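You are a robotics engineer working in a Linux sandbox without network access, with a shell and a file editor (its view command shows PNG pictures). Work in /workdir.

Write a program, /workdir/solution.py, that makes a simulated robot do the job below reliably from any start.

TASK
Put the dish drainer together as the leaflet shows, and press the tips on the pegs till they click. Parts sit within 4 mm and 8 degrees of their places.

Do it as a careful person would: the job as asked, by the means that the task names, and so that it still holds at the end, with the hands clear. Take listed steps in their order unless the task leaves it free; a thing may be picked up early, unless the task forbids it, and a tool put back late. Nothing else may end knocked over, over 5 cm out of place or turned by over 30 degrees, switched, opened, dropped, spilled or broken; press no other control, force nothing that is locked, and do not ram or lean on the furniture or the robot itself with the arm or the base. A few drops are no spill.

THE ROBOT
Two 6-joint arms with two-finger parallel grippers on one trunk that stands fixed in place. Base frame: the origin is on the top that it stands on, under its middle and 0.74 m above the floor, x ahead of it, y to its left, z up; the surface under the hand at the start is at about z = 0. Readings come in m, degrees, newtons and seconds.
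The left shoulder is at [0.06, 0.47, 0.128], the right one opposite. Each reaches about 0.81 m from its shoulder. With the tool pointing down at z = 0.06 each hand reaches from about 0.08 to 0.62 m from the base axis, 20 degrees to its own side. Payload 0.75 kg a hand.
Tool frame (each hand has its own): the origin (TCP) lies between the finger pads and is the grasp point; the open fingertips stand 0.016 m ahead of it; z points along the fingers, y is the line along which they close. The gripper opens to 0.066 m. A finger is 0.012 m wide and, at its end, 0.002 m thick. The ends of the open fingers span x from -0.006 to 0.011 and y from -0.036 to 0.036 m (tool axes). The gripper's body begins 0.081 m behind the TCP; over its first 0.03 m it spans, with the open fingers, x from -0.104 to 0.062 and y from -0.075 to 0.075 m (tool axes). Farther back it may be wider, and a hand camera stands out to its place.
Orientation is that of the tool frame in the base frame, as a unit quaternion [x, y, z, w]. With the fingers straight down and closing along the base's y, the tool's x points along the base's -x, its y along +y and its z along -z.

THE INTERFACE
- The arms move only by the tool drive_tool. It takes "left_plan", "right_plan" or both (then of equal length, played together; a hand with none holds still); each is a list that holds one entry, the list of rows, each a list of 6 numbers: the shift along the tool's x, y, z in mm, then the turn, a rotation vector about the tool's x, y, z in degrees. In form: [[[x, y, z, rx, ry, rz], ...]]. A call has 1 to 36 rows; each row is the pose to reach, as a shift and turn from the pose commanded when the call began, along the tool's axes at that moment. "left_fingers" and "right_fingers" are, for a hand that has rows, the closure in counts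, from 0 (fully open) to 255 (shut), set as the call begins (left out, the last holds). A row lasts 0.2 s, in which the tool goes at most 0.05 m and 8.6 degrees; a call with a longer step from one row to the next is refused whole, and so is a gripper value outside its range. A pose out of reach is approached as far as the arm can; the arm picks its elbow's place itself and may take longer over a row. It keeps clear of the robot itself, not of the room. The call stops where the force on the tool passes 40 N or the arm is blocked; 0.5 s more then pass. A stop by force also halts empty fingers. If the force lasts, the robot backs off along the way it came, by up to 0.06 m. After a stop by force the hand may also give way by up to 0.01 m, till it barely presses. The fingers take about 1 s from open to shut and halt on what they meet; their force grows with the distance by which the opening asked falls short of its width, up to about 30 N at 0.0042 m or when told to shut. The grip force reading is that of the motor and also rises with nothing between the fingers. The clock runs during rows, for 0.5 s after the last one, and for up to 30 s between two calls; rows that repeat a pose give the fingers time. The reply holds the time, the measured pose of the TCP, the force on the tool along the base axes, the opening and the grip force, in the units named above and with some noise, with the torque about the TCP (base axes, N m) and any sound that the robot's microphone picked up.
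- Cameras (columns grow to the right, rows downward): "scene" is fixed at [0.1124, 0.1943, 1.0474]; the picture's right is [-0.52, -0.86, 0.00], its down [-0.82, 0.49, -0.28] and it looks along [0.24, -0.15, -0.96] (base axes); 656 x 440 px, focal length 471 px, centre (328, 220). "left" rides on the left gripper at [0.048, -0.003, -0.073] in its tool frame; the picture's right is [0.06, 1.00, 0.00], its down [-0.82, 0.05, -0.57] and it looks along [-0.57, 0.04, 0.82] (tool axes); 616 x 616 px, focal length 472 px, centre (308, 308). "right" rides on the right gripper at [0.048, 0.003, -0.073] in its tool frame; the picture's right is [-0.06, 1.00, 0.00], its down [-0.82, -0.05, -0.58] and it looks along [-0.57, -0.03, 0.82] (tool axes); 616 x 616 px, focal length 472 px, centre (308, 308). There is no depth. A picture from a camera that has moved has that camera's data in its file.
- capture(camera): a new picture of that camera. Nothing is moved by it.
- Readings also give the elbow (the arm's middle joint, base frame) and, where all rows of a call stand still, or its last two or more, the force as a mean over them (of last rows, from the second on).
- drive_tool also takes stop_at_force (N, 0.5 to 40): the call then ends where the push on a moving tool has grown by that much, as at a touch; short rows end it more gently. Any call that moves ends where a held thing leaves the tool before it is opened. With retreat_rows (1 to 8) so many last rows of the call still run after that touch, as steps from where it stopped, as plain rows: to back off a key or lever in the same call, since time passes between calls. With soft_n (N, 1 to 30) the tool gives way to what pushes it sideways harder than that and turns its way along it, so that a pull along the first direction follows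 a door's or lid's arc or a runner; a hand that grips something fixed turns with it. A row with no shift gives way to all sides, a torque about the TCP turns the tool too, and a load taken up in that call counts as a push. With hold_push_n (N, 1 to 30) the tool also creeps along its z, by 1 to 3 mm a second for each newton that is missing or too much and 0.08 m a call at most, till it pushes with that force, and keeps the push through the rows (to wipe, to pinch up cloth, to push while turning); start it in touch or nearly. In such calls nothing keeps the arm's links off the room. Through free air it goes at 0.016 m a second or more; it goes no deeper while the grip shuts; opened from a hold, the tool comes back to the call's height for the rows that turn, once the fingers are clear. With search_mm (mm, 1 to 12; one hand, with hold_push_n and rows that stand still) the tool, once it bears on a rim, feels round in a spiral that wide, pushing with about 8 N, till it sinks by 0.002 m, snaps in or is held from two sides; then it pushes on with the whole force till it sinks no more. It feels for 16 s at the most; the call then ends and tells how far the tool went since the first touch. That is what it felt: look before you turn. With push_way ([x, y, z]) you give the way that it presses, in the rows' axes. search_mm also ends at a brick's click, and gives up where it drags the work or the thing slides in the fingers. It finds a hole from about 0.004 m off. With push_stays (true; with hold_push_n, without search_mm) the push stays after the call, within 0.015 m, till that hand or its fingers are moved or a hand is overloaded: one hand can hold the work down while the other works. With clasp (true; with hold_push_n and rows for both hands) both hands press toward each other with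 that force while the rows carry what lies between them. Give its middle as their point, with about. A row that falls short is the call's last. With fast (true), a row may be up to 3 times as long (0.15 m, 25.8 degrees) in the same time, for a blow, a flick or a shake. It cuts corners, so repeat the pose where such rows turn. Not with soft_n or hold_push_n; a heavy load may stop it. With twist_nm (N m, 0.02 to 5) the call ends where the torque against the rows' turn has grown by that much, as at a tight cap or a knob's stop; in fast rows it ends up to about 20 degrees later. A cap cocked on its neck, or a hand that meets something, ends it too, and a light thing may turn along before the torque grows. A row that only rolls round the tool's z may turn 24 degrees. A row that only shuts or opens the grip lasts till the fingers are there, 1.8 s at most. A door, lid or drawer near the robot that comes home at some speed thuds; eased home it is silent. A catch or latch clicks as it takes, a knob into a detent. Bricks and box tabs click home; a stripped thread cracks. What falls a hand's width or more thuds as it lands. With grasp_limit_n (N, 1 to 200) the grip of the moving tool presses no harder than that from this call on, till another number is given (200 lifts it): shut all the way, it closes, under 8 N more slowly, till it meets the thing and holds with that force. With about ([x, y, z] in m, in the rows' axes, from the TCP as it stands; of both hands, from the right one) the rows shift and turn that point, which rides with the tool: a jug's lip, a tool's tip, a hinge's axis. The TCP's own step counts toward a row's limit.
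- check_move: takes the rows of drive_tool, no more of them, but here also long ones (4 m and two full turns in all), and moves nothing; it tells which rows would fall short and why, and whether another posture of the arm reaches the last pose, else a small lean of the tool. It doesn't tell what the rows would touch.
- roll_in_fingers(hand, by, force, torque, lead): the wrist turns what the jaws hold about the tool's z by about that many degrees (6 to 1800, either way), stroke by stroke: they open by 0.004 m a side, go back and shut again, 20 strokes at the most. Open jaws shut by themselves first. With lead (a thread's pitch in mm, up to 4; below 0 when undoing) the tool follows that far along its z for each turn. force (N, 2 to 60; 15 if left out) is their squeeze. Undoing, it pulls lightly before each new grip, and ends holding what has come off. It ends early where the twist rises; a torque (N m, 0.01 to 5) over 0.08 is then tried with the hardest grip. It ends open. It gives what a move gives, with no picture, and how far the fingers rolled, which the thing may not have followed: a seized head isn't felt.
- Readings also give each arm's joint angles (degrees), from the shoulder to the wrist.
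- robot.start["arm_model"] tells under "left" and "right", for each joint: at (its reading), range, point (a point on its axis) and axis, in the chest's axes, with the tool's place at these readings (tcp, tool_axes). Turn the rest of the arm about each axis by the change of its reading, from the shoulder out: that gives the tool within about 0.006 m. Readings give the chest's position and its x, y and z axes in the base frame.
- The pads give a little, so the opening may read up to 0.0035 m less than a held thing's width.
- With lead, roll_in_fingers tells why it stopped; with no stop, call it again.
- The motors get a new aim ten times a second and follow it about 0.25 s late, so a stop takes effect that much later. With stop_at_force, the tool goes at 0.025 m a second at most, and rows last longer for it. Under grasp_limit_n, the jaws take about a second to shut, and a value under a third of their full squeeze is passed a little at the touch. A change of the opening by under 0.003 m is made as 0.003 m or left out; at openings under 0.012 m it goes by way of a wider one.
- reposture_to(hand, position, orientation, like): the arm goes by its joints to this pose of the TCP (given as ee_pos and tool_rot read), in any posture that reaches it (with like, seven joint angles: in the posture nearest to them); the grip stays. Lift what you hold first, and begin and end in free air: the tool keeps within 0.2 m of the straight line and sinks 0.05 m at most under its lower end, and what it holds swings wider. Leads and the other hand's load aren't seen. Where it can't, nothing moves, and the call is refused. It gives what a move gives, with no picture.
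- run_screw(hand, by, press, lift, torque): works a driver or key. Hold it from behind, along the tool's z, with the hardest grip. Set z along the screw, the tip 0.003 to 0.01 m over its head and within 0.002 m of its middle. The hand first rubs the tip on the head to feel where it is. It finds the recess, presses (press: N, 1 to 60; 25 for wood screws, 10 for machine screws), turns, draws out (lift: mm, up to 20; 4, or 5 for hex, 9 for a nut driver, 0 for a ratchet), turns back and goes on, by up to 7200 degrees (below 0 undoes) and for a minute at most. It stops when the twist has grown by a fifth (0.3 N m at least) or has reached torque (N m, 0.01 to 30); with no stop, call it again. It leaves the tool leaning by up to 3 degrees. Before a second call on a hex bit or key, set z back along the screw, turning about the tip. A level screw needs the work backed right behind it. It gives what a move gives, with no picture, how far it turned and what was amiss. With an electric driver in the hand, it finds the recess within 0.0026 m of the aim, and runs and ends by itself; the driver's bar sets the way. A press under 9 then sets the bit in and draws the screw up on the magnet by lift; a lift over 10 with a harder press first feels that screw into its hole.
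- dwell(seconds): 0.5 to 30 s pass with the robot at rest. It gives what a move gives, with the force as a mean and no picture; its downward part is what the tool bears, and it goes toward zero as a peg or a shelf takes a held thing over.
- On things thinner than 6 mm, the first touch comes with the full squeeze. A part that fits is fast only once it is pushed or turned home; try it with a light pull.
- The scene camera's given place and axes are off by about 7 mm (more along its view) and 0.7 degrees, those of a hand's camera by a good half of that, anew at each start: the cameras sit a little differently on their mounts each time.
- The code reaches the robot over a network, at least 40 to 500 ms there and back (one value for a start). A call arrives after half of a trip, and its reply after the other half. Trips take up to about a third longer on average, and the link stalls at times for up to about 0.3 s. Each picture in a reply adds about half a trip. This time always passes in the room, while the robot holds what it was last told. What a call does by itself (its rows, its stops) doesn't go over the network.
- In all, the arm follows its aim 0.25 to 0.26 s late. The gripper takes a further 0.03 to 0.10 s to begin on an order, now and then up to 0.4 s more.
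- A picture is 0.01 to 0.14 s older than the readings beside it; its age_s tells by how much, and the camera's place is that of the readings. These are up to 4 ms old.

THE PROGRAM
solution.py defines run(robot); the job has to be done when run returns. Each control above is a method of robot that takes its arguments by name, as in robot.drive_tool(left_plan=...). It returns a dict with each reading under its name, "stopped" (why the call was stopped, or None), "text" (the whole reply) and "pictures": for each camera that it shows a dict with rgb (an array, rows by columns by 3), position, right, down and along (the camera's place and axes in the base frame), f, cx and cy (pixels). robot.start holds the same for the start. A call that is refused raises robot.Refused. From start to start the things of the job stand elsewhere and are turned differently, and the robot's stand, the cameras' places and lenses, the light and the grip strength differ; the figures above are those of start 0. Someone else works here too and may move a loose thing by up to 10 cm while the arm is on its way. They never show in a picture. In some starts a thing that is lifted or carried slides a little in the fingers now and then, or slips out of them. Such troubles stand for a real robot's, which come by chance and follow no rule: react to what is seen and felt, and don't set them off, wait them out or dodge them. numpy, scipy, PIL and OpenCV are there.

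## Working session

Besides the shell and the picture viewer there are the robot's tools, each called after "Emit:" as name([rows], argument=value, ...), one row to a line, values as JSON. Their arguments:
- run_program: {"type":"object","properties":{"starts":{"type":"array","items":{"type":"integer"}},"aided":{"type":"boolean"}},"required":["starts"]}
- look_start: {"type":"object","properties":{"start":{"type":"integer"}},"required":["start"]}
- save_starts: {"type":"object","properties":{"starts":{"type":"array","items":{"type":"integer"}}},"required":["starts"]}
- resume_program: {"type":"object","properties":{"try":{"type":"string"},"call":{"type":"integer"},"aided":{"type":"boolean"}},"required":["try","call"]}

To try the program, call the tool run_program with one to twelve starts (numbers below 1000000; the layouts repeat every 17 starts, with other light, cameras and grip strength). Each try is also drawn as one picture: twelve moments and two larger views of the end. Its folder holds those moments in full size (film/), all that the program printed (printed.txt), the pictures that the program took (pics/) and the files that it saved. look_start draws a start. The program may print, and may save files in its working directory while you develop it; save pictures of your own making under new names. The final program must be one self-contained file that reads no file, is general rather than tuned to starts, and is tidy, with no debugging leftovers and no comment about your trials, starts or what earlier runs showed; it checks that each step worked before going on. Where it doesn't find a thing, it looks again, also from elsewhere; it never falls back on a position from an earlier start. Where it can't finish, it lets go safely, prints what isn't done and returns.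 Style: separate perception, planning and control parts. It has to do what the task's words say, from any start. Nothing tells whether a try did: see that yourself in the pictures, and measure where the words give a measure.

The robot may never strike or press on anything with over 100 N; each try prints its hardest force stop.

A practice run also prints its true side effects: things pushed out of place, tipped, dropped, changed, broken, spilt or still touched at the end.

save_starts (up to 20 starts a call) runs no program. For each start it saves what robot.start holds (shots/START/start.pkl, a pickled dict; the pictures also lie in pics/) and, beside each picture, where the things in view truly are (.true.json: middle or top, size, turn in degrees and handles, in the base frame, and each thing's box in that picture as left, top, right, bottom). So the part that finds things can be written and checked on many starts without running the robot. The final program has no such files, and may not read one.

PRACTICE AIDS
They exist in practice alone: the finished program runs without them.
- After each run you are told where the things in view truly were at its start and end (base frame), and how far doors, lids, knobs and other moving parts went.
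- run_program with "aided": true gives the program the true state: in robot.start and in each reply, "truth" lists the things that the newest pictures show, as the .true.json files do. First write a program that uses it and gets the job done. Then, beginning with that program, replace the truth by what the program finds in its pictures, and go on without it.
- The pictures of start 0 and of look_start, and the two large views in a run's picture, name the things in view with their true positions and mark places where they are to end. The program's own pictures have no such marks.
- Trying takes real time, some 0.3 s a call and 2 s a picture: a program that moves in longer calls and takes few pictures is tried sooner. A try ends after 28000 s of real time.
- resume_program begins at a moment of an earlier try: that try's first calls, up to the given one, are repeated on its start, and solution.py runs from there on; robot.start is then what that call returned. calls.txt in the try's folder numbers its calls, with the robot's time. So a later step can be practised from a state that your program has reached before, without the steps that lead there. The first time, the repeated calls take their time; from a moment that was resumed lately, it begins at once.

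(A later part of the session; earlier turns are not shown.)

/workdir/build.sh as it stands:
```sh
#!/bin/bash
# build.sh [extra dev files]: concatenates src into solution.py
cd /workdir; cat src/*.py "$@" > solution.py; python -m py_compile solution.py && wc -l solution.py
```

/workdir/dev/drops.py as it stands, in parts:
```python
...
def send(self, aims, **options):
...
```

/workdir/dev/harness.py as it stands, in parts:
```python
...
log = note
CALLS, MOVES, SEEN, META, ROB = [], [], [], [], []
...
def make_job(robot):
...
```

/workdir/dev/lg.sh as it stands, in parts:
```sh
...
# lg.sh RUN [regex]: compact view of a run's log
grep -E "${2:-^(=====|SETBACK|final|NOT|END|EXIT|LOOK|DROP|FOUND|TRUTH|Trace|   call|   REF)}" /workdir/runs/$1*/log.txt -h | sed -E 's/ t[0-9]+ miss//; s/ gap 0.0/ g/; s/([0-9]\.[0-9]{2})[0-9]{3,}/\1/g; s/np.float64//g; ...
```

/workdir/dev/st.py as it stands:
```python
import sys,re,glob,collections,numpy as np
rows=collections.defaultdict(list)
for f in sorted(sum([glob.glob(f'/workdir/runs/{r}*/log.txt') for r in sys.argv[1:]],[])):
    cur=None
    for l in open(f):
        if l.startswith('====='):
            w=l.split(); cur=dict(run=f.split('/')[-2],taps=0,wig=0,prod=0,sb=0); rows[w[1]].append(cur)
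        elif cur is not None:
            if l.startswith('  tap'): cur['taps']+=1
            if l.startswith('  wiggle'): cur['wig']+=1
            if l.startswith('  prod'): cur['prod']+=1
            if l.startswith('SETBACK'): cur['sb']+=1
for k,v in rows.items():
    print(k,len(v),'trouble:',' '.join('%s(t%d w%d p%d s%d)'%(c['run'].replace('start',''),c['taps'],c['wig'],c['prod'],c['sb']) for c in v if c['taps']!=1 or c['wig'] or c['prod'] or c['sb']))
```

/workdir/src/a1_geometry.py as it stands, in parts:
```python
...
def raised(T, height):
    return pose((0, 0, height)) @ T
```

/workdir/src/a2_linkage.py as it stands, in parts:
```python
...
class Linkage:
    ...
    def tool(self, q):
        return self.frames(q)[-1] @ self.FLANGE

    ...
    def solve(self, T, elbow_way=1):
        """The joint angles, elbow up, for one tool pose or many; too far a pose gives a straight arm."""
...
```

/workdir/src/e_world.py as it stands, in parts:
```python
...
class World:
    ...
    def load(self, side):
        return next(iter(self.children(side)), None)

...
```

```bash
cd /workdir; python dev/st.py 029; awk '/===== cup/,0' runs/029_start36/log.txt | grep -v "scene" | cut -c1-200 | head -50
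```

```text
hoop 48 trouble: 029_31(t1 w1 p0 s0) 029_32(t2 w1 p0 s0) 029_36(t2 w1 p0 s0) 029_38(t1 w1 p0 s0)
cup 14 trouble: 029_29(t0 w0 p0 s0) 029_32(t0 w0 p0 s0) 029_36(t0 w0 p0 s10)
divider 11 trouble: 029_34(t1 w2 p0 s0)
peg 33 trouble: 029_29(t1 w1 p0 s0) 029_29(t1 w1 p0 s0) 029_29(t1 w1 p0 s0) 029_31(t1 w1 p0 s0) 029_32(t1 w1 p0 s0) 029_35(t1 w1 p0 s0) 029_38(t1 w1 p0 s0) 029_40(t1 w1 p0 s0)
tip 37 trouble: 029_29(t0 w0 p0 s0) 029_32(t0 w0 p0 s0) 029_37(t1 w0 p29 s10) 029_39(t0 w0 p0 s1) 029_40(t0 w0 p0 s1)
===== cup right to base pitch 40 cost 1.6
     pic 66 right cup score 0.05 seen 2780 share 0.93 strain 9.4 [6.94 6.04 0.15] [ 0.03 -0.03 -0.17]
     pic 66 right cup score 0.05 seen 2821 share 0.94 strain 1.6 [3.87 6.28 0.12] [ 0.01 -0.01  0.04]
SETBACK 188 the cup isn't where it was
     pic 67 right cup score 0.10 seen 1983 share 0.98 strain 12.2 [ 6.92 21.78  0.26] [0.03 0.04 0.3 ]
     pic 67 right cup score 0.07 seen 2063 share 1.00 strain 2.4 [ 6.96 11.45  0.09] [0.02 0.05 0.06]
     pic 68 left cup score 0.10 seen 1573 share 1.00 strain 1.5 [ 4.06  6.32 -0.28] [ 0.01 -0.02 -1.58]
     pic 68 left cup score 0.10 seen 1571 share 1.00 strain 0.9 [ 4.23  6.35 -0.15] [ 0.01 -0.   -1.65]
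  check cup [0.0, 0.0]
     pic 69 left base score 0.52 seen 6127 share 0.62 strain 6.5 [ 0.91  0.69 -0.24] [-0.09 -0.04  0.1 ]
     pic 69 left cup score 0.37 seen 1344 share 0.79 strain 60.7 [  1.03   0.28 -18.7 ] [6.36 5.86 0.23]
     pic 69 left cup score 0.39 seen 1303 share 0.78 strain 61.4 [  3.32   0.06 -18.76] [ 6.23  4.41 -0.01]
     pic 70 right base score 0.55 seen 3820 share 0.38 strain 0.7 [0.15 0.13 0.24] [ 0.02 -0.05 -0.04]
     pic 70 right cup score 0.16 seen 1169 share 0.89 strain 16.3 [-0.53 -0.88 -6.35] [-4.47  6.99 -3.86]
     pic 70 right cup score 0.17 seen 1164 share 0.89 strain 13.8 [-0.72 -1.52 -6.21] [-5.42  7.16 -3.84]
  check cup [0.0, 0.0]
     search 72 left cup 0 0.31/1.00(340,143,86|8,17) 0.28/1.00(337,153,90|10,8) 0.18/1.00(336,101,75|108,17)
     search 72 left cup 90 0.49/1.00(327,146,59|-132,91) 0.44/1.00(315,141,49|-124,93) 0.43/1.00(315,142,52|80,90)
     search 72 left cup 90 0.47/1.00(342,149,71|-169,103) 0.44/1.00(346,122,81|12,94) 0.44/1.00(342,145,75|12,85)
     search 72 left cup 180 0.43/1.00(344,119,80|11,164) 0.41/1.00(340,139,77|11,164) 0.39/1.00(310,159,72|101,177)
     pic 72 left cup score 0.49 seen 625 share 1.00 strain 2.0 [14.27 -3.21  4.66] [-0.6  -2.4   1.89]
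     pic 72 left cup score 0.51 seen 600 share 1.00 strain 1.3 [-1.06  0.27 -0.23] [ 0.2   0.82 -0.83]
     pic 72 left cup score 0.50 seen 624 share 1.00 strain 0.0 [0.18 0.2  0.48] [-0.18  0.97  0.45]
     pic 72 left cup score 0.49 seen 628 share 1.00 strain 0.2 [-0.15 -0.08 -0.  ] [-0.03  0.1   0.2 ]
  way round cup [156.3529158171271, 150.42954852500634] 0.0
     pic 72 left cup score 0.49 seen 625 share 1.00 strain 2.0 [14.27 -3.21  4.66] [-0.6  -2.4   1.89]
  check cup [0.49445698899820817]
     pic 73 left cup score 0.22 seen 1217 share 0.97 strain 6.7 [ 3.55 -1.43  2.51] [-0.64 -1.84  2.54]
     pic 73 left cup score 0.43 seen 657 share 0.80 strain 8.6 [ 5.11 -1.93  6.63] [1.87 5.91 2.76]
     pic 73 left cup score 0.22 seen 1217 share 0.97 strain 6.7 [ 3.55 -1.43  2.51] [-0.64 -1.84  2.54]
     pic 73 left cup score 0.31 seen 775 share 1.00 strain 4.6 [-0.8  -0.58 -2.04] [ 0.61 -1.99 -2.15]
     pic 73 left cup score 0.38 seen 731 share 0.94 strain 12.2 [-6.9  -2.49 -8.4 ] [-2.81  6.98 -6.95]
     pic 73 left cup score 0.31 seen 771 share 1.00 strain 0.4 [-0.04  0.06 -0.15] [-0.02  0.21  0.33]
  way round cup [-39.16751282145196, 47.880915183835825] 5.9233672921207585
     pic 73 left cup score 0.31 seen 775 share 1.00 strain 4.6 [-0.8  -0.58 -2.04] [ 0.61 -1.99 -2.15]
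     pic 73 left cup score 0.38 seen 731 share 0.94 strain 12.2 [-6.9  -2.49 -8.4 ] [-2.81  6.98 -6.95]
     pic 74 right cup score 0.08 seen 1179 share 1.00 strain 50.5 [-0.25  2.39  5.88] [-2.28 12.31  7.15]
     pic 74 right cup score 0.13 seen 614 share 0.96 strain 9.6 [-2.1   0.73  5.25] [-9.18  8.4   1.61]
     pic 74 right cup score 0.08 seen 1179 share 1.00 strain 50.5 [-0.25  2.39  5.88] [-2.28 12.31  7.15]
     pic 74 right cup score 0.02 seen 707 share 1.00 strain 10.4 [-6.03  1.69 -4.18] [ 0.38  2.22 -0.71]
     pic 74 right cup score 0.12 seen 699 share 1.00 strain 17.5 [-15.1    8.25  -1.73] [ 5.83 10.74 -0.36]
     pic 74 right cup score 0.02 seen 707 share 1.00 strain 10.4 [-6.03  1.69 -4.18] [ 0.38  2.22 -0.71]
  way round cup [-206.17804720941257, -164.2504941765649] 81.12506071316702
     pic 74 right cup score 0.08 seen 1179 share 1.00 strain 50.5 [-0.25  2.39  5.88] [-2.28 12.31  7.15]
     pic 74 right cup score 0.13 seen 614 share 0.96 strain 9.6 [-2.1   0.73  5.25] [-9.18  8.4   1.61]
  check cup [0.0, 0.0]
     search 76 left cup 0 0.09/0.99(321,348,69|5,5) 0.08/0.93(325,324,61|90,10) 0.07/0.98(309,325,64|104,3)
     search 76 left cup 90 0.24/0.75(311,278,31|-162,95) 0.24/0.93(324,346,34|84,90) 0.21/0.95(329,290,42|124,86)
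     search 76 left cup 90 0.26/1.00(307,303,68|-97,76) 0.23/0.95(332,286,55|99,89) 0.19/0.93(329,317,66|-78,90)
     search 76 left cup 180 0.17/1.00(319,333,66|91,167) 0.12/0.96(336,323,61|18,174) 0.12/0.98(322,341,63|7,173)
```

```bash
cd /workdir && awk '/===== tip/,0' runs/029_start37/log.txt | grep -v "scene" | sed -E 's/ t[0-9]+ miss//; s/ gap 0.0/ g/; s/([0-9]\.[0-9]{2})[0-9]{3,}/\1/g; s/np.float64//g; s/  +/ /g; s/\[ /[/g; s/ \]/]/g' | cut -c1-150 | head -130
```

```text
===== tip 3 right to peg 1 pitch 0 cost 2.8
 pic 107 right tip score 0.67 seen 401 share 1.00 strain 0.1 [-0.2 0.39 -0.13] [0.02 0.01 -0.]
 at c321 [0.1 -0.68 0.53] [-0. -0.2 0.] F [1.4, 0.0, 3.7] g38
 closed c322 [-0.28 0.19 -0.34] [-0.2 0. 0.2] F [2.3, -0.1, 6.1] g164
 pic 108 left base score 0.59 seen 2257 share 0.30 strain 3.2 [-0.82 0.11 0.05] [0.04 0.09 0.01]
 pic 108 left peg score 0.56 seen 330 share 0.90 strain 0.8 [0.11 -0.02 0.02] [-0.13 -0.13 0.]
 pic 108 left tip score 0.54 seen 103 share 0.65 strain 0.4 [-0.02 -0.57 -0.75] [0.43 -0.2 0.01]
 pic 109 right base score 0.46 seen 3785 share 0.35 strain 9.1 [1.14 0.63 0.64] [-0.08 -0.11 0.12]
 pic 109 right peg score 0.35 seen 513 share 0.88 strain 18.9 [-0.24 0.15 -0.17] [1.15 -0.35 0.]
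 pic 109 right peg score 0.50 seen 364 share 0.58 strain 5.5 [-0.39 0.32 0.04] [-1.75 -0.14 -0.01]
 pic 109 right tip score 0.52 seen 250 share 0.55 strain 6.9 [0.27 0.59 -0.22] [-0.54 0.8 0.02]
 rel sd [0.28 0.17 0.35] {'base': [0.58, 0.46], 'peg 1': [0.55, 0.34], 'tip 3': [0.54, 0.52]}
 pic 110 left base score 0.58 seen 2305 share 0.31 strain 2.6 [-0.61 -0.13 0.14] [0.03 0.07 -0.04]
 pic 110 left peg score 0.54 seen 328 share 0.89 strain 1.0 [0.08 -0.09 0.02] [-0.26 -0.11 0.]
 pic 110 left tip score 0.55 seen 99 share 0.61 strain 0.2 [-0.2 -0.38 -0.12] [0.02 -0.11 0.01]
 pic 111 right base score 0.46 seen 3692 share 0.33 strain 3.6 [0.38 0.44 0.28] [-0.07 -0.06 0.06]
 pic 111 right peg score 0.46 seen 344 share 0.54 strain 3.6 [-0.15 -0.06 -0.07] [0.31 0.03 0.]
 pic 111 right tip score 0.54 seen 248 share 0.53 strain 8.1 [0.54 0.76 0.] [0.04 -0.05 0.01]
 rel sd [0.29 0.19 0.34] {'base': [0.58, 0.46], 'peg 1': [0.54, 0.46], 'tip 3': [0.55, 0.54]}
 over c338 [0.16 -1.09 2.39] [-0.2 0.4 -0.1] F [1.3, 2.9, -0.8] g186
 tap c339 [0.16 0.68 -0.15] [0.2 0.1 -0.1] F [9.4, 11.3, 3.7] g186
 press 4 c340 [0.62 -0.32 7.49] [-0. -0. -0.1] F [3.3, 5.5, 5.7] g186
 press 8 c341 [0.4 -0.99 5.52] [-0.3 0. -0.] F [-0.4, -1.5, 7.5] g186
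 press 12 c342 [0.91 -0.39 3.72] [-0.3 0. -0.] F [4.7, 5.7, 16.1] g186
 press 16 c343 [1.07 0.18 2.6] [-0.1 -0.1 -0.2] F [4.6, 6.2, 20.4] g186
 call 344 drive_tool None ['heard: snap']
 press 20 c344 [0.9 -0.89 -1.56] [-0.3 -0.2 -0.1] F [5.1, 5.9, 22.2] g186
 eased c345 [0.1 -1.41 0.34] [-0.4 0.1 -0.] F [-6.8, -10.1, -4.3] g186
 wiped c347 [-0.6 -0.95 -12.38] [-0.2 0.3 0.2] F [-0.5, 0.1, -0.1] g288
 pic 112 right base score 0.46 seen 3596 share 0.31 strain 1.5 [0.22 0.06 0.17] [-0.04 -0.04 0.01]
 pic 112 right peg score 0.35 seen 210 share 0.36 strain 3.8 [-0.06 -0.05 -0.] [-0.01 -0.01 -0.01]
 pic 112 right peg score 0.72 seen 202 share 0.34 strain 11.7 [-0.66 1. 0.06] [-1.57 0.14 -0.01]
 pic 112 right tip score 0.51 seen 454 share 1.00 strain 4.2 [-2.14 0.02 -0.13] [0.34 -0.05 -0.]
CHECKPOINT 350 real 612 sim 630
===== tip 2 right to peg 2 pitch 0 cost 2.6
 pic 114 right tip score 0.58 seen 396 share 1.00 strain 0.3 [-0.61 0.54 -0.2] [0.02 0.01 -0.]
 at c357 [-0.07 0.79 -0.67] [-0.2 0.1 0.1] F [1.1, 0.2, 3.9] g376
 closed c358 [-0.47 0.6 -1.17] [-0.2 0.1 -0.] F [2.5, 1.2, 5.6] g164
 pic 115 left base score 0.55 seen 2217 share 0.26 strain 2.1 [0.73 -0.19 0.64] [0.01 -0.05 0.]
 pic 115 left peg score 0.43 seen 377 share 0.89 strain 1.5 [-0.04 0.05 -0.02] [0.17 0.64 -0.]
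 pic 115 left peg score 0.44 seen 377 share 0.89 strain 0.5 [-0.08 0.09 -0.] [0.21 0.8 -0.]
 pic 115 left tip score 0.51 seen 160 share 0.98 strain 2.9 [0.16 -1.13 -1.44] [-0.97 -0.14 0.01]
 pic 116 right base score 0.56 seen 3297 share 0.29 strain 7.9 [0.4 -1.02 -0.] [-0.04 -0.05 -0.07]
 pic 116 right peg score 0.67 seen 405 share 0.67 strain 3.7 [0.08 -0.29 -0.04] [-0.14 -0.36 0.01]
 pic 116 right tip score 0.56 seen 258 share 0.56 strain 4.4 [0.52 0.83 0.31] [1.03 0.69 0.02]
 rel sd [0.21 0.2 0.25] {'base': [0.55, 0.55], 'peg 2': [0.43, 0.67], 'tip 2': [0.50, 0.56]}
 pic 117 left base score 0.56 seen 2218 share 0.26 strain 2.2 [-0.01 0.17 0.34] [-0. -0.01 0.]
 pic 117 left peg score 0.44 seen 374 share 0.88 strain 0.7 [0.02 0.05 -0.] [0. 0.36 -0.]
 pic 117 left peg score 0.45 seen 374 share 0.88 strain 0.4 [0. 0.12 0.] [0.06 0.48 -0.]
 pic 117 left tip score 0.49 seen 146 share 0.86 strain 1.7 [-0.28 -0.43 -0.07] [-0.31 0.01 0.]
 pic 118 right base score 0.55 seen 3338 share 0.29 strain 6.8 [0.17 -0.26 0.16] [-0.01 -0.02 -0.01]
 pic 118 right peg score 0.77 seen 351 share 0.55 strain 2.4 [0.12 -0.16 -0.05] [-0.09 -0.41 0.01]
 pic 118 right tip score 0.53 seen 240 share 0.52 strain 1.4 [0.31 0.34 0.09] [-0.18 -0.28 0.01]
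 rel sd [0.21 0.22 0.25] {'base': [0.56, 0.54], 'peg 2': [0.44, 0.77], 'tip 2': [0.48, 0.52]}
 over c369 [-0.06 -0.12 2.85] [-0. 0.1 -0.] F [-0.3, 1.7, 3.9] g186
 tap c370 [-0.44 -0.72 -2.63] [-0.1 0. -0.] F [1.4, 3.0, 4.5] g186
 press 4 c371 [-0.4 -0.51 7.06] [-0.1 0.2 -0.] F [-0.8, 0.1, 3.3] g186
 press 8 c372 [-0.19 -1. 5.2] [-0.3 0.2 -0.] F [-1.3, -2.2, 7.6] g186
 press 12 c373 [-0.74 -1.07 3.14] [-0.5 0.3 0.] F [-1.9, -2.5, 12.1] g186
 press 16 c374 [-0.32 -0.01 2.31] [-0.4 0.3 0.] F [-1.0, -3.5, 17.0] g186
 press 20 c375 [-0.06 -0.12 1.31] [-0.4 0.1 0.] F [-2.1, -4.3, 20.1] g186
 call 376 drive_tool None ['heard: snap']
 press 24 c376 [-0.25 -0.41 -2.54] [-0.7 0.4 0.] F [-1.3, 0.8, 23.3] g186
 eased c377 [-0.15 -0.31 -2.14] [-0.7 0.4 0.] F [1.3, 3.8, 1.7] g186
 wiped c379 [-0.4 -0.46 -7.8] [-0.1 0.1 -0.1] F [0.3, 1.2, 3.4] g286
 pic 119 right base score 0.53 seen 3560 share 0.32 strain 6.8 [0.27 0.01 0.14] [0.01 -0.03 -0.02]
 pic 119 right peg score 0.82 seen 212 share 0.36 strain 4.9 [0.01 0.17 -0.] [-0.02 0.04 -0.01]
 pic 119 right tip score 0.48 seen 457 share 1.00 strain 12.9 [-1.21 0.18 -0.23] [0. -1.08 0.02]
CHECKPOINT 382 real 680 sim 680
===== tip 1 right to peg 3 pitch 0 cost 2.6
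 pic 121 right tip score 0.73 seen 390 share 1.00 strain 0.2 [0.42 0.33 -0.1] [0.02 -0.01 -0.]
 at c389 [-0.31 -0.01 0.51] [0.3 -0. -0.3] F [2.0, 0.4, 4.3] g376
 closed c390 [-0.71 -0. -0.09] [0.3 -0. -0.4] F [0.4, -0.5, 5.4] g164
 pic 122 left base score 0.59 seen 1291 share 0.11 strain 2.6 [-0.39 0.43 -0.11] [0.01 0.02 -0.01]
 pic 122 left peg score 0.57 seen 392 share 0.87 strain 3.0 [-1.06 -0.07 -0.12] [-0.07 0.65 0.01]
 pic 122 left tip score 0.60 seen 180 share 0.96 strain 2.7 [0.52 -0.34 -2.32] [0.62 0.17 0.]
 pic 123 right base score 0.54 seen 4455 share 0.41 strain 23.5 [-0.18 0.51 0.76] [-0.05 0.14 0.04]
 pic 123 right base score 0.55 seen 4447 share 0.41 strain 23.6 [-0.2 0.48 0.9] [-0.15 0.17 0.04]
 pic 123 right peg score 0.62 seen 353 share 0.58 strain 1.8 [0.14 0.17 -0.04] [-0.21 -0.21 -0.]
 pic 123 right tip score 0.58 seen 242 share 0.53 strain 1.3 [-0.65 0.06 -0.62] [-0.11 0.21 0.]
 rel sd [0.32 0.19 0.48] {'base': [None, 0.54], 'peg 3': [0.57, 0.61], 'tip 1': [0.60, 0.58]}
 pic 124 left base score 0.57 seen 1352 share 0.12 strain 2.9 [-1.52 0.49 -0.22] [0.04 0.03 -0.09]
 pic 124 left peg score 0.59 seen 396 share 0.87 strain 2.4 [-0.35 0.38 -0.28] [-0.04 0.58 -0.09]
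 pic 124 left tip score 0.60 seen 174 share 0.96 strain 0.7 [-0.4 -0.12 0.] [0.22 0.47 0.]
 pic 125 right base score 0.55 seen 4345 share 0.39 strain 21.9 [-0.22 -0.16 0.03] [-0.12 0.04 0.11]
 pic 125 right base score 0.55 seen 4351 share 0.40 strain 22.1 [-0.23 -0.18 0.1] [-0.18 0.06 0.11]
 pic 125 right peg score 0.64 seen 342 share 0.55 strain 1.8 [0.12 0.04 -0.06] [-0.05 -0.59 0.]
 pic 125 right tip score 0.57 seen 242 share 0.53 strain 1.1 [0.55 0.05 -0.12] [-0.32 -0.56 0.]
 rel sd [0.31 0.18 0.47] {'base': [None, 0.55], 'peg 3': [0.58, 0.64], 'tip 1': [0.60, 0.56]}
 over c400 [0.22 0.08 2.5] [0. -0.1 -0.2] F [2.1, 0.9, 3.0] g186
 tap c401 [0.34 -0.22 -1.5] [0. -0.1 0.4] F [0.0, 1.7, 3.8] g186
 press 4 c402 [0.09 -0.83 7.31] [-0. -0. 0.4] F [0.0, 0.3, 4.3] g186
 press 8 c403 [-0.04 -1.08 7.04] [-0.2 0. -0.1] F [-1.5, -3.1, 8.8] g186
 press 12 c404 [-0.4 -0.6 6.9] [0. 0.1 -0.1] F [-2.1, -3.9, 12.2] g186
 press 16 c405 [-0.3 -0.3 6.8] [0. 0.1 -0.1] F [-1.4, -2.7, 17.2] g186
 press 20 c406 [-0.32 0.44 6.38] [0.1 0.2 -0.1] F [-2.8, -2.2, 20.1] g186
 press 24 c407 [-1.8 0.54 5.44] [-0.2 0.4 -0.1] F [-2.6, -4.1, 21.9] g188
 eased c408 [-2.24 -0.69 4.05] [-0.7 0.8 -0.1] F [-0.7, -1.1, -2.1] g186
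 pic 126 left base score 0.58 seen 1368 share 0.12 strain 3.6 [-1.71 0.88 -0.09] [0.04 0. -0.13]
 pic 126 left peg score 0.63 seen 318 share 0.69 strain 2.0 [-0.09 -0.09 -0.03] [-0.73 -0.05 -0.02]
 pic 126 left tip score 0.30 seen 167 share 0.94 strain 1.2 [-0.75 -0.02 1.06] [0.13 0.6 0.]
 pic 126 left tip score 0.48 seen 183 share 0.97 strain 5.2 [2.07 0.02 2.69] [1.81 -10.98 0.01]
 pic 127 right base score 0.53 seen 4294 share 0.38 strain 22.9 [-0.18 0. 0.28] [-0.07 0.01 -0.]
 pic 127 right base score 0.53 seen 4346 share 0.39 strain 23.1 [-0.19 -0. 0.35] [-0.11 0.02 -0.01]
 pic 127 right peg score 0.63 seen 229 share 0.39 strain 3.5 [0.1 -0.32 0.] [-0.04 0.13 0.01]
 pic 127 right tip score 0.35 seen 264 share 0.56 strain 13.5 [2.16 0.38 -0.61] [-0.44 -6.85 0.]
 pic 127 right tip score 0.38 seen 280 share 0.56 strain 1.9 [2.45 0.28 -1.08] [-0.86 -7.47 -0.01]
 rel sd [0.74 0.23 0.56] {'base': [None, 0.52], 'peg 3': [0.63, 0.62], 'tip 1': [0.48, 0.34]}
 seen c410 [1.13 2.63 5.92] [16.1 -6.9 -0.1] F [-0.7, -1.1, -2.1] g186
 wiped c412 [0.38 -0.27 -7.44] [0.2 -0.1 0.1] F [-0.7, 0.0, 2.1] g288
 pic 128 left base score 0.58 seen 1400 share 0.12 strain 13.0 [-1.83 0.67 -0.71] [0.09 0.11 -0.11]
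 pic 128 left peg score 0.69 seen 264 share 0.58 strain 0.9 [0.1 0.2 -0.09] [0.69 -0.24 -0.]
 pic 128 left tip score 0.46 seen 183 share 1.00 strain 6.2 [-2.04 -0.25 8.19] [0.61 -1.69 0.01]
 pic 129 right base score 0.56 seen 4639 share 0.47 strain 15.9 [0.02 -0. -0.14] [0.05 -0.08 -0.01]
 pic 129 right peg score 0.75 seen 117 share 0.27 strain 3.9 [0.49 -0.39 0.04] [0.01 0.19 0.]
 pic 129 right tip score 0.31 seen 413 share 1.00 strain 6.3 [-3.37 -0.1 -1.88] [0.8 -2.12 0.08]
 pic 129 right tip score 0.43 seen 412 share 1.00 strain 5.8 [-3.17 0.07 -1.48] [1.39 -3.16 -0.]
 prod 6.8 c421 [0.39 0.64 6.59] [0.2 0. -0.1] F [0.4, 1.2, 5.7] g
 press 4 c422 [0.04 0.18 5.9] [0.1 -0. -0.1] F [1.7, 2.2, 4.4] g
 press 8 c423 [0.01 -0.72 4.63] [-0. 0. -0.1] F [0.5, 1.1, 9.7] g
 press 12 c424 [-0.12 -0.92 4.15] [-0.2 0.1 -0.1] F [0.3, 0.4, 14.5] g
 press 16 c425 [0.41 -0.12 3.92] [-0. 0. -0.1] F [0.9, 1.3, 20.6] g
 press 20 c426 [-0.29 -1.16 3.86] [-0.3 0.2 -0.1] F [-0.4, -1.7, 22.1] g
 press 24 c427 [-1.41 -1.23 2.99] [-0.4 0.4 0.] F [-2.9, -5.4, 23.0] g
 press 28 c428 [-1.11 -0.09 2.85] [-0.2 0.2 0.1] F [-2.0, -3.0, 30.1] g
 press 32 c429 [-1.33 -0.49 2.77] [-0.3 0.2 0.] F [-2.7, -3.5, 32.7] g
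 press 36 c430 [-1.33 -0.39 2.77] [-0.3 0.2 0.] F [-4.7, -7.1, 34.2] g
 eased c431 [-1.53 -0.8 3.98] [-0.3 0.2 0.] F [0.3, 1.8, 2.3] g
 pic 130 left base score 0.61 seen 1390 share 0.12 strain 11.4 [-1.38 0.81 -0.59] [0.12 0.09 -0.09]
 pic 130 left peg score 0.65 seen 341 share 0.74 strain 3.5 [-0.78 0.21 0.19] [-0.83 1.11 -0.02]
```

```bash
cd /workdir/dev && python see.py 029_start37 124 125 126 127 128 129 130 131 132 133 150 151 -c tip -n -cols 4 -w 320
```

```text
(no output)
```

View /workdir/v/a.png

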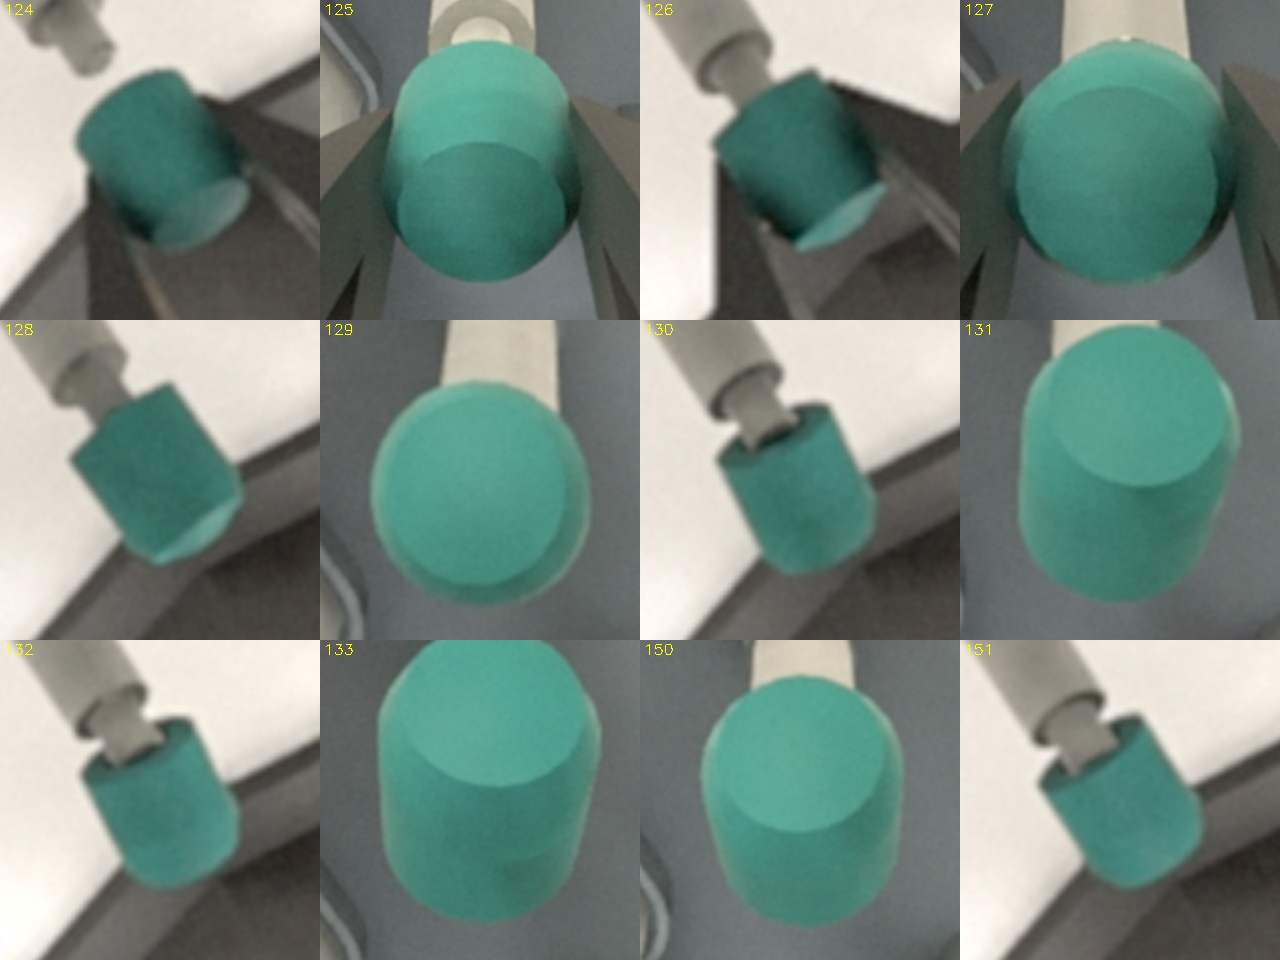

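```bash
cd /workdir && cat > dev/tp.py <<'EOF'
import sys,re,glob,numpy as np
rows=[]
for f in sorted(sum([glob.glob(f'/workdir/runs/{r}*/log.txt') for r in sys.argv[1:]],[])):
    cur=None; head=''
    for l in open(f):
        if l.startswith('====='): head=l.strip(); cur=None
        if 'tip' not in head: continue
        v=re.search(r'miss \[([^\]]*)\]',l); v=v and np.array(v.group(1).split(),float)
        if l.startswith('  tap'): cur=dict(run=f.split('/')[-2].replace('start',''),pitch=re.search(r'pitch (-?\d+)',head).group(1),tap=v,h=[],xy=[],snap=False); rows.append(cur)
        elif l.startswith('  prod') or l.startswith('  eased'): cur=None
        elif cur is not None and 'snap' in l: cur['snap']=True
        elif cur is not None and l.startswith('  press'): cur['h'].append(v[2]); cur['xy'].append(v[:2])
print(len(rows),'presses',sum(r['snap'] for r in rows),'snaps')
for r in sorted(rows,key=lambda r:(r['snap'],-(r['h'][min(2,len(r['h'])-1)]-r['h'][0])))[:int(45)]:
    print(r['run'],'p'+r['pitch'],'SNAP' if r['snap'] else '----','tap %.1f'%(r['tap'][2]+10),' '.join('%.1f'%h for h in r['h']),'| xy',' '.join('%.1f,%.1f'%tuple(x) for x in r['xy'][:3]))
EOF
python dev/tp.py 01[5-9] 02[0-79]
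```

```text
Traceback (most recent call last):
  File "/workdir/dev/tp.py", line 9, in <module>
    if l.startswith('  tap'): cur=dict(run=f.split('/')[-2].replace('start',''),pitch=re.search(r'pitch (-?\d+)',head).group(1),tap=v,h=[],xy=[],snap=False); rows.append(cur)
                                                                                      ^^^^^^^^^^^^^^^^^^^^^^^^^^^^^^^^^^^^^^
AttributeError: 'NoneType' object has no attribute 'group'
```

```bash
cd /workdir && sed -i "s/pitch=re.search(r'pitch (-?\\\\d+)',head).group(1)/pitch=(re.findall(r'pitch (-?\\\\d+)',head)+['?'])[0]/" dev/tp.py && python dev/tp.py 01[5-9] 02[0-79]
```

```text
117 presses 108 snaps
015_1 p? ---- tap 7.9 -1.3 | xy -5.6,-20.0
015_1 p? ---- tap -7.9 -17.1 | xy -11.5,-40.6
029_37 p0 ---- tap 8.5 7.3 7.0 6.9 6.8 6.4 5.4 | xy 0.1,-0.8 -0.0,-1.1 -0.4,-0.6
016_1 p? ---- tap 8.4 5.3 4.1 | xy -0.4,-1.0 -0.6,-1.5
016_1 p? ---- tap 8.7 6.8 4.9 | xy 0.1,0.5 -0.1,0.2
016_1 p? ---- tap 7.7 4.5 2.3 | xy -0.1,-1.1 0.4,-0.3
027_28 p10 ---- tap 8.0 6.5 4.7 3.5 2.6 2.0 1.2 | xy -0.2,2.3 0.4,1.7 1.0,0.4
015_1 p? ---- tap 8.7 6.7 6.4 1.2 -1.5 -1.7 -2.0 -2.8 -6.2 | xy -0.8,-0.3 -1.7,1.0 -1.8,-1.2
015_1 p? ---- tap 7.8 4.9 -7.0 | xy -2.0,-0.1 -3.0,-2.4
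022_21 p30 SNAP tap 4.7 3.2 2.8 1.0 -3.2 | xy 0.1,-1.3 0.1,-1.5 0.9,-1.6
029_33 p0 SNAP tap 6.9 5.6 5.0 3.2 2.3 -2.1 | xy 0.4,0.4 -0.1,-0.8 -0.1,-1.2
022_15 p30 SNAP tap 6.7 4.3 3.1 1.9 -2.9 | xy -1.5,-0.8 -1.5,0.2 -1.4,0.2
021_14 p? SNAP tap 8.4 6.0 5.0 3.4 2.5 2.2 -2.4 | xy 1.4,-0.8 1.1,-1.6 1.3,-1.3
021_13 p? SNAP tap 8.2 7.1 5.2 4.4 3.5 3.0 -1.3 | xy -0.3,0.5 0.4,-0.7 0.5,-0.3
029_31 p10 SNAP tap 9.2 5.7 3.9 3.0 2.2 -2.8 | xy 0.0,-0.4 -0.0,-0.3 -0.3,-1.8
019_4 p? SNAP tap 9.5 6.9 6.3 4.1 3.3 -0.8 | xy 0.7,-0.0 0.3,-0.5 0.2,-0.6
019_5 p? SNAP tap 7.6 6.4 4.6 3.5 2.9 -0.5 | xy -0.2,0.2 -0.5,-0.4 -0.1,0.1
019_5 p? SNAP tap 7.4 5.7 4.2 2.8 1.9 -2.0 | xy 0.2,-0.1 0.1,-1.3 0.5,-1.5
022_21 p10 SNAP tap 6.1 5.3 3.9 2.3 -2.3 | xy -1.0,-1.0 -0.5,-0.1 -0.5,0.6
029_35 p30 SNAP tap 8.2 5.8 4.0 2.9 2.0 -2.4 | xy 0.6,-2.6 1.1,-1.2 -0.5,0.4
027_25 p10 SNAP tap 7.0 6.2 4.5 3.3 2.5 -2.6 | xy 0.7,-1.3 -0.3,-1.1 -0.0,-1.4
019_4 p? SNAP tap 6.8 5.9 4.1 3.0 2.3 -2.4 | xy -0.9,-1.5 -0.8,-1.3 -0.3,-0.4
021_19 p? SNAP tap 7.9 5.4 3.4 2.4 -2.5 | xy -0.5,-1.9 0.1,-0.7 0.6,0.4
021_11 p? SNAP tap 8.2 6.9 5.4 3.8 2.7 2.4 -2.7 | xy 0.5,0.1 -0.6,-0.8 -0.4,-0.1
021_18 p? SNAP tap 7.6 6.6 4.8 3.5 3.0 0.8 -4.6 | xy -1.6,-0.1 -1.5,0.5 -1.2,0.3
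022_21 p0 SNAP tap 7.8 6.7 5.4 3.6 2.8 0.8 -4.5 | xy -0.2,-0.8 0.5,0.4 0.9,1.5
029_31 p20 SNAP tap 7.2 6.3 4.5 3.2 -1.7 | xy -0.1,0.1 0.2,-0.9 -0.5,-1.0
019_4 p? SNAP tap 8.0 5.7 3.6 2.5 -2.1 | xy 0.8,-1.4 0.8,-1.1 0.8,-1.2
019_7 p? SNAP tap 6.7 5.5 3.3 2.3 1.0 -3.4 | xy 0.1,-0.1 -0.0,-0.3 0.2,0.3
029_32 p20 SNAP tap 6.7 6.0 3.9 2.9 2.4 0.7 -2.8 | xy -0.4,1.0 -1.0,0.7 -0.2,0.2
029_39 p20 SNAP tap 7.7 6.0 4.2 2.9 2.1 -2.1 | xy 0.7,-0.7 0.3,-1.7 1.4,0.1
027_28 p0 SNAP tap 8.1 6.8 4.7 3.5 2.6 -2.1 | xy -0.2,-0.0 0.2,-0.6 0.2,-0.9
017_8 p? SNAP tap 7.4 6.4 4.5 3.1 2.6 -2.4 | xy -0.3,-1.2 -0.9,-0.8 0.0,-0.1
027_28 p0 SNAP tap 8.1 6.5 5.4 3.1 -1.5 | xy 0.4,0.0 -0.3,-0.9 -0.6,-0.4
029_35 p0 SNAP tap 8.1 7.0 4.7 3.6 2.8 1.6 -5.0 | xy -0.8,-1.5 -0.7,-0.8 -0.7,-0.2
029_29 p0 SNAP tap 7.9 6.9 4.7 3.5 2.6 -2.1 | xy -1.3,0.2 -2.0,0.6 -0.2,0.4
021_14 p? SNAP tap 8.0 6.7 4.7 3.3 -1.5 | xy -1.5,-0.4 -1.4,0.4 0.2,1.4
017_8 p? SNAP tap 6.8 5.0 3.1 1.6 -2.6 | xy -0.7,-2.3 0.7,-0.1 0.6,0.0
021_23 p? SNAP tap 9.2 6.2 4.2 2.8 -1.9 | xy 1.1,-1.0 1.2,-1.6 1.0,-0.6
021_18 p? SNAP tap 7.3 6.9 4.7 3.5 2.6 -1.9 | xy 0.1,-0.2 -0.3,-1.0 0.1,-0.2
029_39 p0 SNAP tap 7.5 5.6 3.6 2.1 -2.1 | xy 0.0,0.2 0.1,-0.4 0.1,0.3
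027_27 p20 SNAP tap 12.5 6.6 4.3 3.1 2.4 1.4 -5.2 | xy -0.9,-2.6 0.5,0.5 1.0,0.1
019_7 p? SNAP tap 7.8 6.1 4.0 2.6 2.0 -2.7 | xy -0.8,-1.2 -0.9,-0.7 0.0,0.2
021_17 p? SNAP tap 8.2 5.6 3.6 2.1 -2.4 | xy -1.1,-0.1 -0.9,-0.7 -0.4,-0.1
027_22 p0 SNAP tap 8.8 6.3 4.1 2.8 2.2 2.0 -2.2 | xy -0.3,0.4 -0.4,-0.8 -0.3,-0.5
```

```bash
cd /workdir && awk '/===== cup/,0' runs/029_start36/log.txt | grep -E "search|check|FOUND|way round|SETB" | cut -c1-170 | head -50; grep -h "prod" runs/027_start28/log.txt | cut -c1-120
```

```text
SETBACK 188 the cup isn't where it was
  check cup [0.0, 0.0]
  check cup [0.0, 0.0]
     search 71 scene cup 0 0.67/1.00(323,121,64|10,5) 0.34/1.00(119,116,66|100,3) 0.26/0.98(265,128,66|10,8)
     search 71 scene cup 90 0.62/1.00(302,319,52|53,94) 0.50/0.72(187,66,50|59,93) 0.57/0.39(191,51,47|-26,93)
     search 71 scene cup 90 0.65/0.96(349,123,59|10,86) 0.63/1.00(343,138,63|-169,90) 0.61/0.83(349,124,59|-169,92)
     search 71 scene cup 180 0.81/0.58(338,125,62|11,166) 0.79/0.72(324,118,63|11,179) 0.49/0.87(324,118,66|178,176)
     search 72 left cup 0 0.31/1.00(340,143,86|8,17) 0.28/1.00(337,153,90|10,8) 0.18/1.00(336,101,75|108,17)
     search 72 left cup 90 0.49/1.00(327,146,59|-132,91) 0.44/1.00(315,141,49|-124,93) 0.43/1.00(315,142,52|80,90)
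     search 72 left cup 90 0.47/1.00(342,149,71|-169,103) 0.44/1.00(346,122,81|12,94) 0.44/1.00(342,145,75|12,85)
     search 72 left cup 180 0.43/1.00(344,119,80|11,164) 0.41/1.00(340,139,77|11,164) 0.39/1.00(310,159,72|101,177)
  way round cup [156.3529158171271, 150.42954852500634] 0.0
  check cup [0.49445698899820817]
  way round cup [-39.16751282145196, 47.880915183835825] 5.9233672921207585
  way round cup [-206.17804720941257, -164.2504941765649] 81.12506071316702
  check cup [0.0, 0.0]
     search 75 scene cup 0 0.69/1.00(323,121,65|10,5) 0.40/1.00(296,-431,36|100,9) 0.34/0.96(266,313,63|173,11)
     search 75 scene cup 90 0.61/1.00(302,319,52|51,93) 0.59/0.40(191,52,46|19,94) 0.32/1.00(354,37,49|-95,92)
     search 75 scene cup 90 0.63/1.00(343,138,63|-169,90) 0.63/0.94(349,123,59|10,86) 0.60/0.80(349,124,59|-169,91)
     search 75 scene cup 180 0.82/0.58(337,124,62|11,167) 0.79/0.72(324,118,64|11,178) 0.49/0.87(325,119,66|178,176)
     search 76 left cup 0 0.09/0.99(321,348,69|5,5) 0.08/0.93(325,324,61|90,10) 0.07/0.98(309,325,64|104,3)
     search 76 left cup 90 0.24/0.75(311,278,31|-162,95) 0.24/0.93(324,346,34|84,90) 0.21/0.95(329,290,42|124,86)
     search 76 left cup 90 0.26/1.00(307,303,68|-97,76) 0.23/0.95(332,286,55|99,89) 0.19/0.93(329,317,66|-78,90)
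     search 76 left cup 180 0.17/1.00(319,333,66|91,167) 0.12/0.96(336,323,61|18,174) 0.12/0.98(322,341,63|7,173)
  way round cup [-65.05762395429151, -207.55778555099275] 0.0
  way round cup [137.23823660222575, 58.893187981877595] 142.50016159670122
  check cup [0.0, 0.44451184164781277]
  way round cup [-206.00119167412203, -359.4641128463534] 220.84521021704938
  way round cup [229.4168835879743, 141.69912925985403] 374.30813138928073
  check cup [0.0, 0.4890657359281605]
  way round cup [-142.40771101281456, -265.76342475372144] 462.02588571740097
  way round cup [142.87772068615993, 69.37120546180313] 585.3815994583078
  check cup [0.0, 0.4026061881945708]
FOUND [('cup', array([299., 316.,  35.]), 112)]
SETBACK 228 no hand can bring the cup to its place
SETBACK 230 no hand can bring the cup to its place
SETBACK 232 no hand can bring the cup to its place
SETBACK 234 no hand can bring the cup to its place
SETBACK 236 no hand can bring the cup to its place
SETBACK 238 no hand can bring the cup to its place
SETBACK 240 no hand can bring the cup to its place
SETBACK 242 no hand can bring the cup to its place
SETBACK 244 no hand can bring the cup to its place
  prod 3.0 c433 t802 miss [ 0.38 -0.24  2.42] [-0.  -0.1  0. ] F [0.0, -0.5, 3.9] gap 0.0
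```

```bash
cd /workdir && sed -n 398,408p runs/029_start37/calls.txt | cut -c1-220; cat > solution.py <<'EOF'
import numpy as np, cv2
def run(robot):
    at=np.zeros(3)
    def go(tag,p,n=2):
        nonlocal at
        d=np.array(p,float)-at; at=np.array(p,float)
        r=robot.drive_tool(right_plan=[[[*(d*min(1,(k+1)/max(n-1,1))),0,0,0] for k in range(n)]])
        print(tag,p,(np.array(r['right_ee_pos'])*1000).round(1),r['right_force'],r['right_finger_gap'],'SNAP' if 'snap' in r['text'] else '')
        return 'snap' in r['text']
    def pic(n):
        cv2.imwrite(f'p{n}.png',np.hstack([robot.capture(camera=c)['pictures'][c]['rgb'][...,::-1] for c in ('left','right')]))
    print((np.array(robot.start['right_ee_pos'])*1000).round(1),robot.start['right_force'])
    pic(0)
    go('up',(0,0,-16),4); pic(1)
    for z in (-8,-5,-3,-1,1,3,5,7,9):
        if go('down',(0,0,z)): break
    pic(2)
EOF
```

```text
398 706.2 s capture
399 706.9 s capture
400 708.8 s drive_tool
401 710.3 s drive_tool
402 711.4 s drive_tool
403 712.4 s drive_tool
404 713.5 s drive_tool
405 714.5 s drive_tool
406 715.6 s drive_tool
407 716.7 s drive_tool
408 717.7 s drive_tool
```

Emit:
resume_program(try="029_start37", call=404)

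```text
start 37: the program ran to its end; ended at 726 s after 16 calls; force stops 0; side effects: dr tip1 is still touched; picture: runs/030_start37/film.png
truly, at the start (base frame, m): drainer base middle [0.302, -0.012, 0.017], turned -90.0 degrees; tall plate hoop middle [0.316, 0.274, 0.072], turned -109.0 degrees; low plate hoop middle [0.355, 0.387, 0.054], turned -109.0 degrees; low plate hoop middle [0.329, 0.312, 0.054], turned -109.0 degrees; glass peg middle [0.504, -0.176, 0.077], turned -88.0 degrees; glass peg middle [0.506, -0.221, 0.077], turned -88.0 degrees; glass peg middle [0.508, -0.266, 0.077], turned -88.0 degrees; cutlery cup middle [0.214, -0.391, 0.045], turned 32.0 degrees; cup divider middle [0.51, -0.315, 0.074], turned -88.0 degrees; peg tip middle [0.417, -0.386, 0.011], turned 167.0 degrees; peg tip middle [0.379, -0.5, 0.011], turned -91.0 degrees; peg tip middle [0.37, -0.232, 0.011], turned -178.0 degrees; drainer leaflet middle [0.597, 0.099, 0.133], turned -99.0 degrees; hoop holder middle [0.335, 0.331, 0.021], turned -109.0 degrees; peg holder middle [0.507, -0.251, 0.021], turned -88.0 degrees
truly, at the end (base frame, m): drainer base middle [0.302, -0.012, 0.017], turned -90.0 degrees; tall plate hoop middle [0.301, 0.112, 0.068], turned -90.0 degrees; tall plate hoop middle [0.301, 0.08, 0.068], turned -90.0 degrees; low plate hoop middle [0.302, 0.046, 0.05], turned -90.0 degrees; low plate hoop middle [0.302, 0.014, 0.05], turned -90.0 degrees; glass peg middle [0.351, -0.042, 0.073], turned -60.0 degrees; glass peg middle [0.251, -0.043, 0.073], turned -75.0 degrees; glass peg middle [0.249, -0.118, 0.073], turned -57.0 degrees; cutlery cup middle [0.34, -0.117, 0.059], turned 89.0 degrees; cup divider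 middle [0.341, -0.116, 0.074], turned -91.0 degrees; peg tip middle [0.351, -0.042, 0.133], turned -60.0 degrees; peg tip middle [0.248, -0.119, 0.139], turned -44.0 degrees; peg tip middle [0.251, -0.043, 0.133], turned -161.0 degrees; drainer leaflet middle [0.597, 0.099, 0.133], turned -99.0 degrees; peg holder middle [0.505, -0.252, 0.021], turned -88.0 degrees; hoop holder middle [0.332, 0.332, 0.021], turned -110.0 degrees
[ 244.2 -115.4  153. ] [-1.6, -3.9, 12.7]
up (0, 0, -16) [ 242.1 -119.5  153.7] [-5.3, -8.4, -2.1] 0.0186 
down (0, 0, -8) [ 243.9 -115.9  152.9] [0.8, 2.3, 5.3] 0.0186 
down (0, 0, -5) [ 244.8 -114.8  153.1] [2.4, 2.7, 10.4] 0.0186 
down (0, 0, -3) [ 245.1 -113.7  152.9] [2.9, 5.8, 13.9] 0.0186 
down (0, 0, -1) [ 245.8 -113.   152.9] [3.1, 3.8, 13.5] 0.0186 
down (0, 0, 1) [ 246.1 -112.   152.7] [3.5, 5.3, 16.9] 0.0186 
down (0, 0, 3) [ 246.3 -111.9  152.1] [2.3, 5.8, 17.9] 0.0186 
down (0, 0, 5) [ 246.1 -112.3  150.7] [1.8, 3.0, 17.2] 0.0186 
down (0, 0, 7) [ 246.2 -112.1  149.3] [1.3, 2.8, 18.4] 0.0186 
down (0, 0, 9) [ 246.3 -112.3  148. ] [1.2, 2.0, 18.1] 0.0186
```

```bash
cd /workdir && cat > dev/x1.py <<'EOF'
def run(robot):
    open('/workdir/dev/resume.txt','w').write('/workdir/runs/029_start37/ck382.pkl')
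    job=make_job(robot); arm=job.crew.arms['right']; ROB[0].n=404
    M,C=pickle.load(open('/workdir/runs/029_start37/moves.pkl','rb')); aims={c[0]:c[4] for c in C}
    arm.aim=aims[404].copy()
    def pic(n): cv2.imwrite(f'p{n}.png',np.hstack([robot.capture(camera=c)['pictures'][c]['rgb'][...,::-1] for c in ('left','right')]))
    def go(n,aim=None):
        arm.send([aims[n] if aim is None else aim]*2); r=arm.reply
        print(n,(np.array(r['right_ee_pos'])*1000).round(1),r['right_force'],r['right_finger_gap'],'SNAP' if 'snap' in r['text'] else '')
        return 'snap' in r['text']
    pic(0)
    for rep in range(3):
        go(401); go(400); go(0,arm.linkage.solve(raised(arm.linkage.tool(aims[400]),0.006))); pic(rep+1); go(400)
        if any(go(n) for n in (401,402,403,404)):break
        if arm.reply['right_ee_pos'][2]<0.151:
            any(go(n) for n in (405,406,407)); break
    pic(9)
EOF
./build.sh dev/harness.py dev/x1.py
```

```text
2654 solution.py
```

Emit:
resume_program(try="029_start37", call=404)

```text
start 37: the program ran to its end; ended at 727 s after 17 calls; force stops 0; side effects: dr tip1 is still touched; picture: runs/031_start37/film.png
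truly, at the start (base frame, m): drainer base middle [0.302, -0.012, 0.017], turned -90.0 degrees; tall plate hoop middle [0.316, 0.274, 0.072], turned -109.0 degrees; low plate hoop middle [0.355, 0.387, 0.054], turned -109.0 degrees; low plate hoop middle [0.329, 0.312, 0.054], turned -109.0 degrees; glass peg middle [0.504, -0.176, 0.077], turned -88.0 degrees; glass peg middle [0.506, -0.221, 0.077], turned -88.0 degrees; glass peg middle [0.508, -0.266, 0.077], turned -88.0 degrees; cutlery cup middle [0.214, -0.391, 0.045], turned 32.0 degrees; cup divider middle [0.51, -0.315, 0.074], turned -88.0 degrees; peg tip middle [0.417, -0.386, 0.011], turned 167.0 degrees; peg tip middle [0.379, -0.5, 0.011], turned -91.0 degrees; peg tip middle [0.37, -0.232, 0.011], turned -178.0 degrees; drainer leaflet middle [0.597, 0.099, 0.133], turned -99.0 degrees; hoop holder middle [0.335, 0.331, 0.021], turned -109.0 degrees; peg holder middle [0.507, -0.251, 0.021], turned -88.0 degrees
truly, at the end (base frame, m): drainer base middle [0.302, -0.012, 0.017], turned -90.0 degrees; tall plate hoop middle [0.301, 0.113, 0.068], turned -90.0 degrees; tall plate hoop middle [0.301, 0.08, 0.068], turned -90.0 degrees; low plate hoop middle [0.302, 0.046, 0.05], turned -90.0 degrees; low plate hoop middle [0.302, 0.014, 0.05], turned -90.0 degrees; glass peg middle [0.351, -0.042, 0.073], turned -60.0 degrees; glass peg middle [0.251, -0.043, 0.073], turned -75.0 degrees; glass peg middle [0.247, -0.123, 0.073], turned -57.0 degrees; cutlery cup middle [0.34, -0.117, 0.059], turned 89.0 degrees; cup divider middle [0.341, -0.116, 0.074], turned -91.0 degrees; peg tip middle [0.351, -0.042, 0.133], turned -60.0 degrees; peg tip middle [0.247, -0.123, 0.137], turned -44.0 degrees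; peg tip middle [0.251, -0.043, 0.133], turned -161.0 degrees; drainer leaflet middle [0.597, 0.099, 0.133], turned -99.0 degrees; peg holder middle [0.505, -0.252, 0.021], turned -88.0 degrees; hoop holder middle [0.332, 0.332, 0.021], turned -110.0 degrees
401 [ 244.5 -115.6  153.2] [-0.1, 0.6, 5.8] 0.0186 
400 [ 244.2 -118.2  153.4] [-1.8, -6.1, -2.5] 0.0186 
0 [ 243.6 -117.9  157.9] [-3.5, -5.9, -4.2] 0.0186 
400 [ 245.  -115.4  158. ] [2.0, -0.1, 1.1] 0.0186 
401 [ 246.  -114.   155.1] [0.5, 2.0, 3.9] 0.0186 
402 [ 245.2 -114.9  153.5] [1.4, 2.8, 2.3] 0.0186 
403 [ 245.4 -115.1  151.4] [0.2, 0.5, 6.6] 0.0186 
404 [ 244.9 -114.9  149.2] [-0.2, 0.3, 9.2] 0.0186 
405 [ 245.  -115.4  148.4] [-0.3, -0.4, 14.1] 0.0186 
406 [ 245.4 -115.4  147.4] [0.0, -0.2, 17.3] 0.0186 
407 [ 244.6 -115.7  146.9] [-2.0, -2.5, 19.2] 0.0186
```

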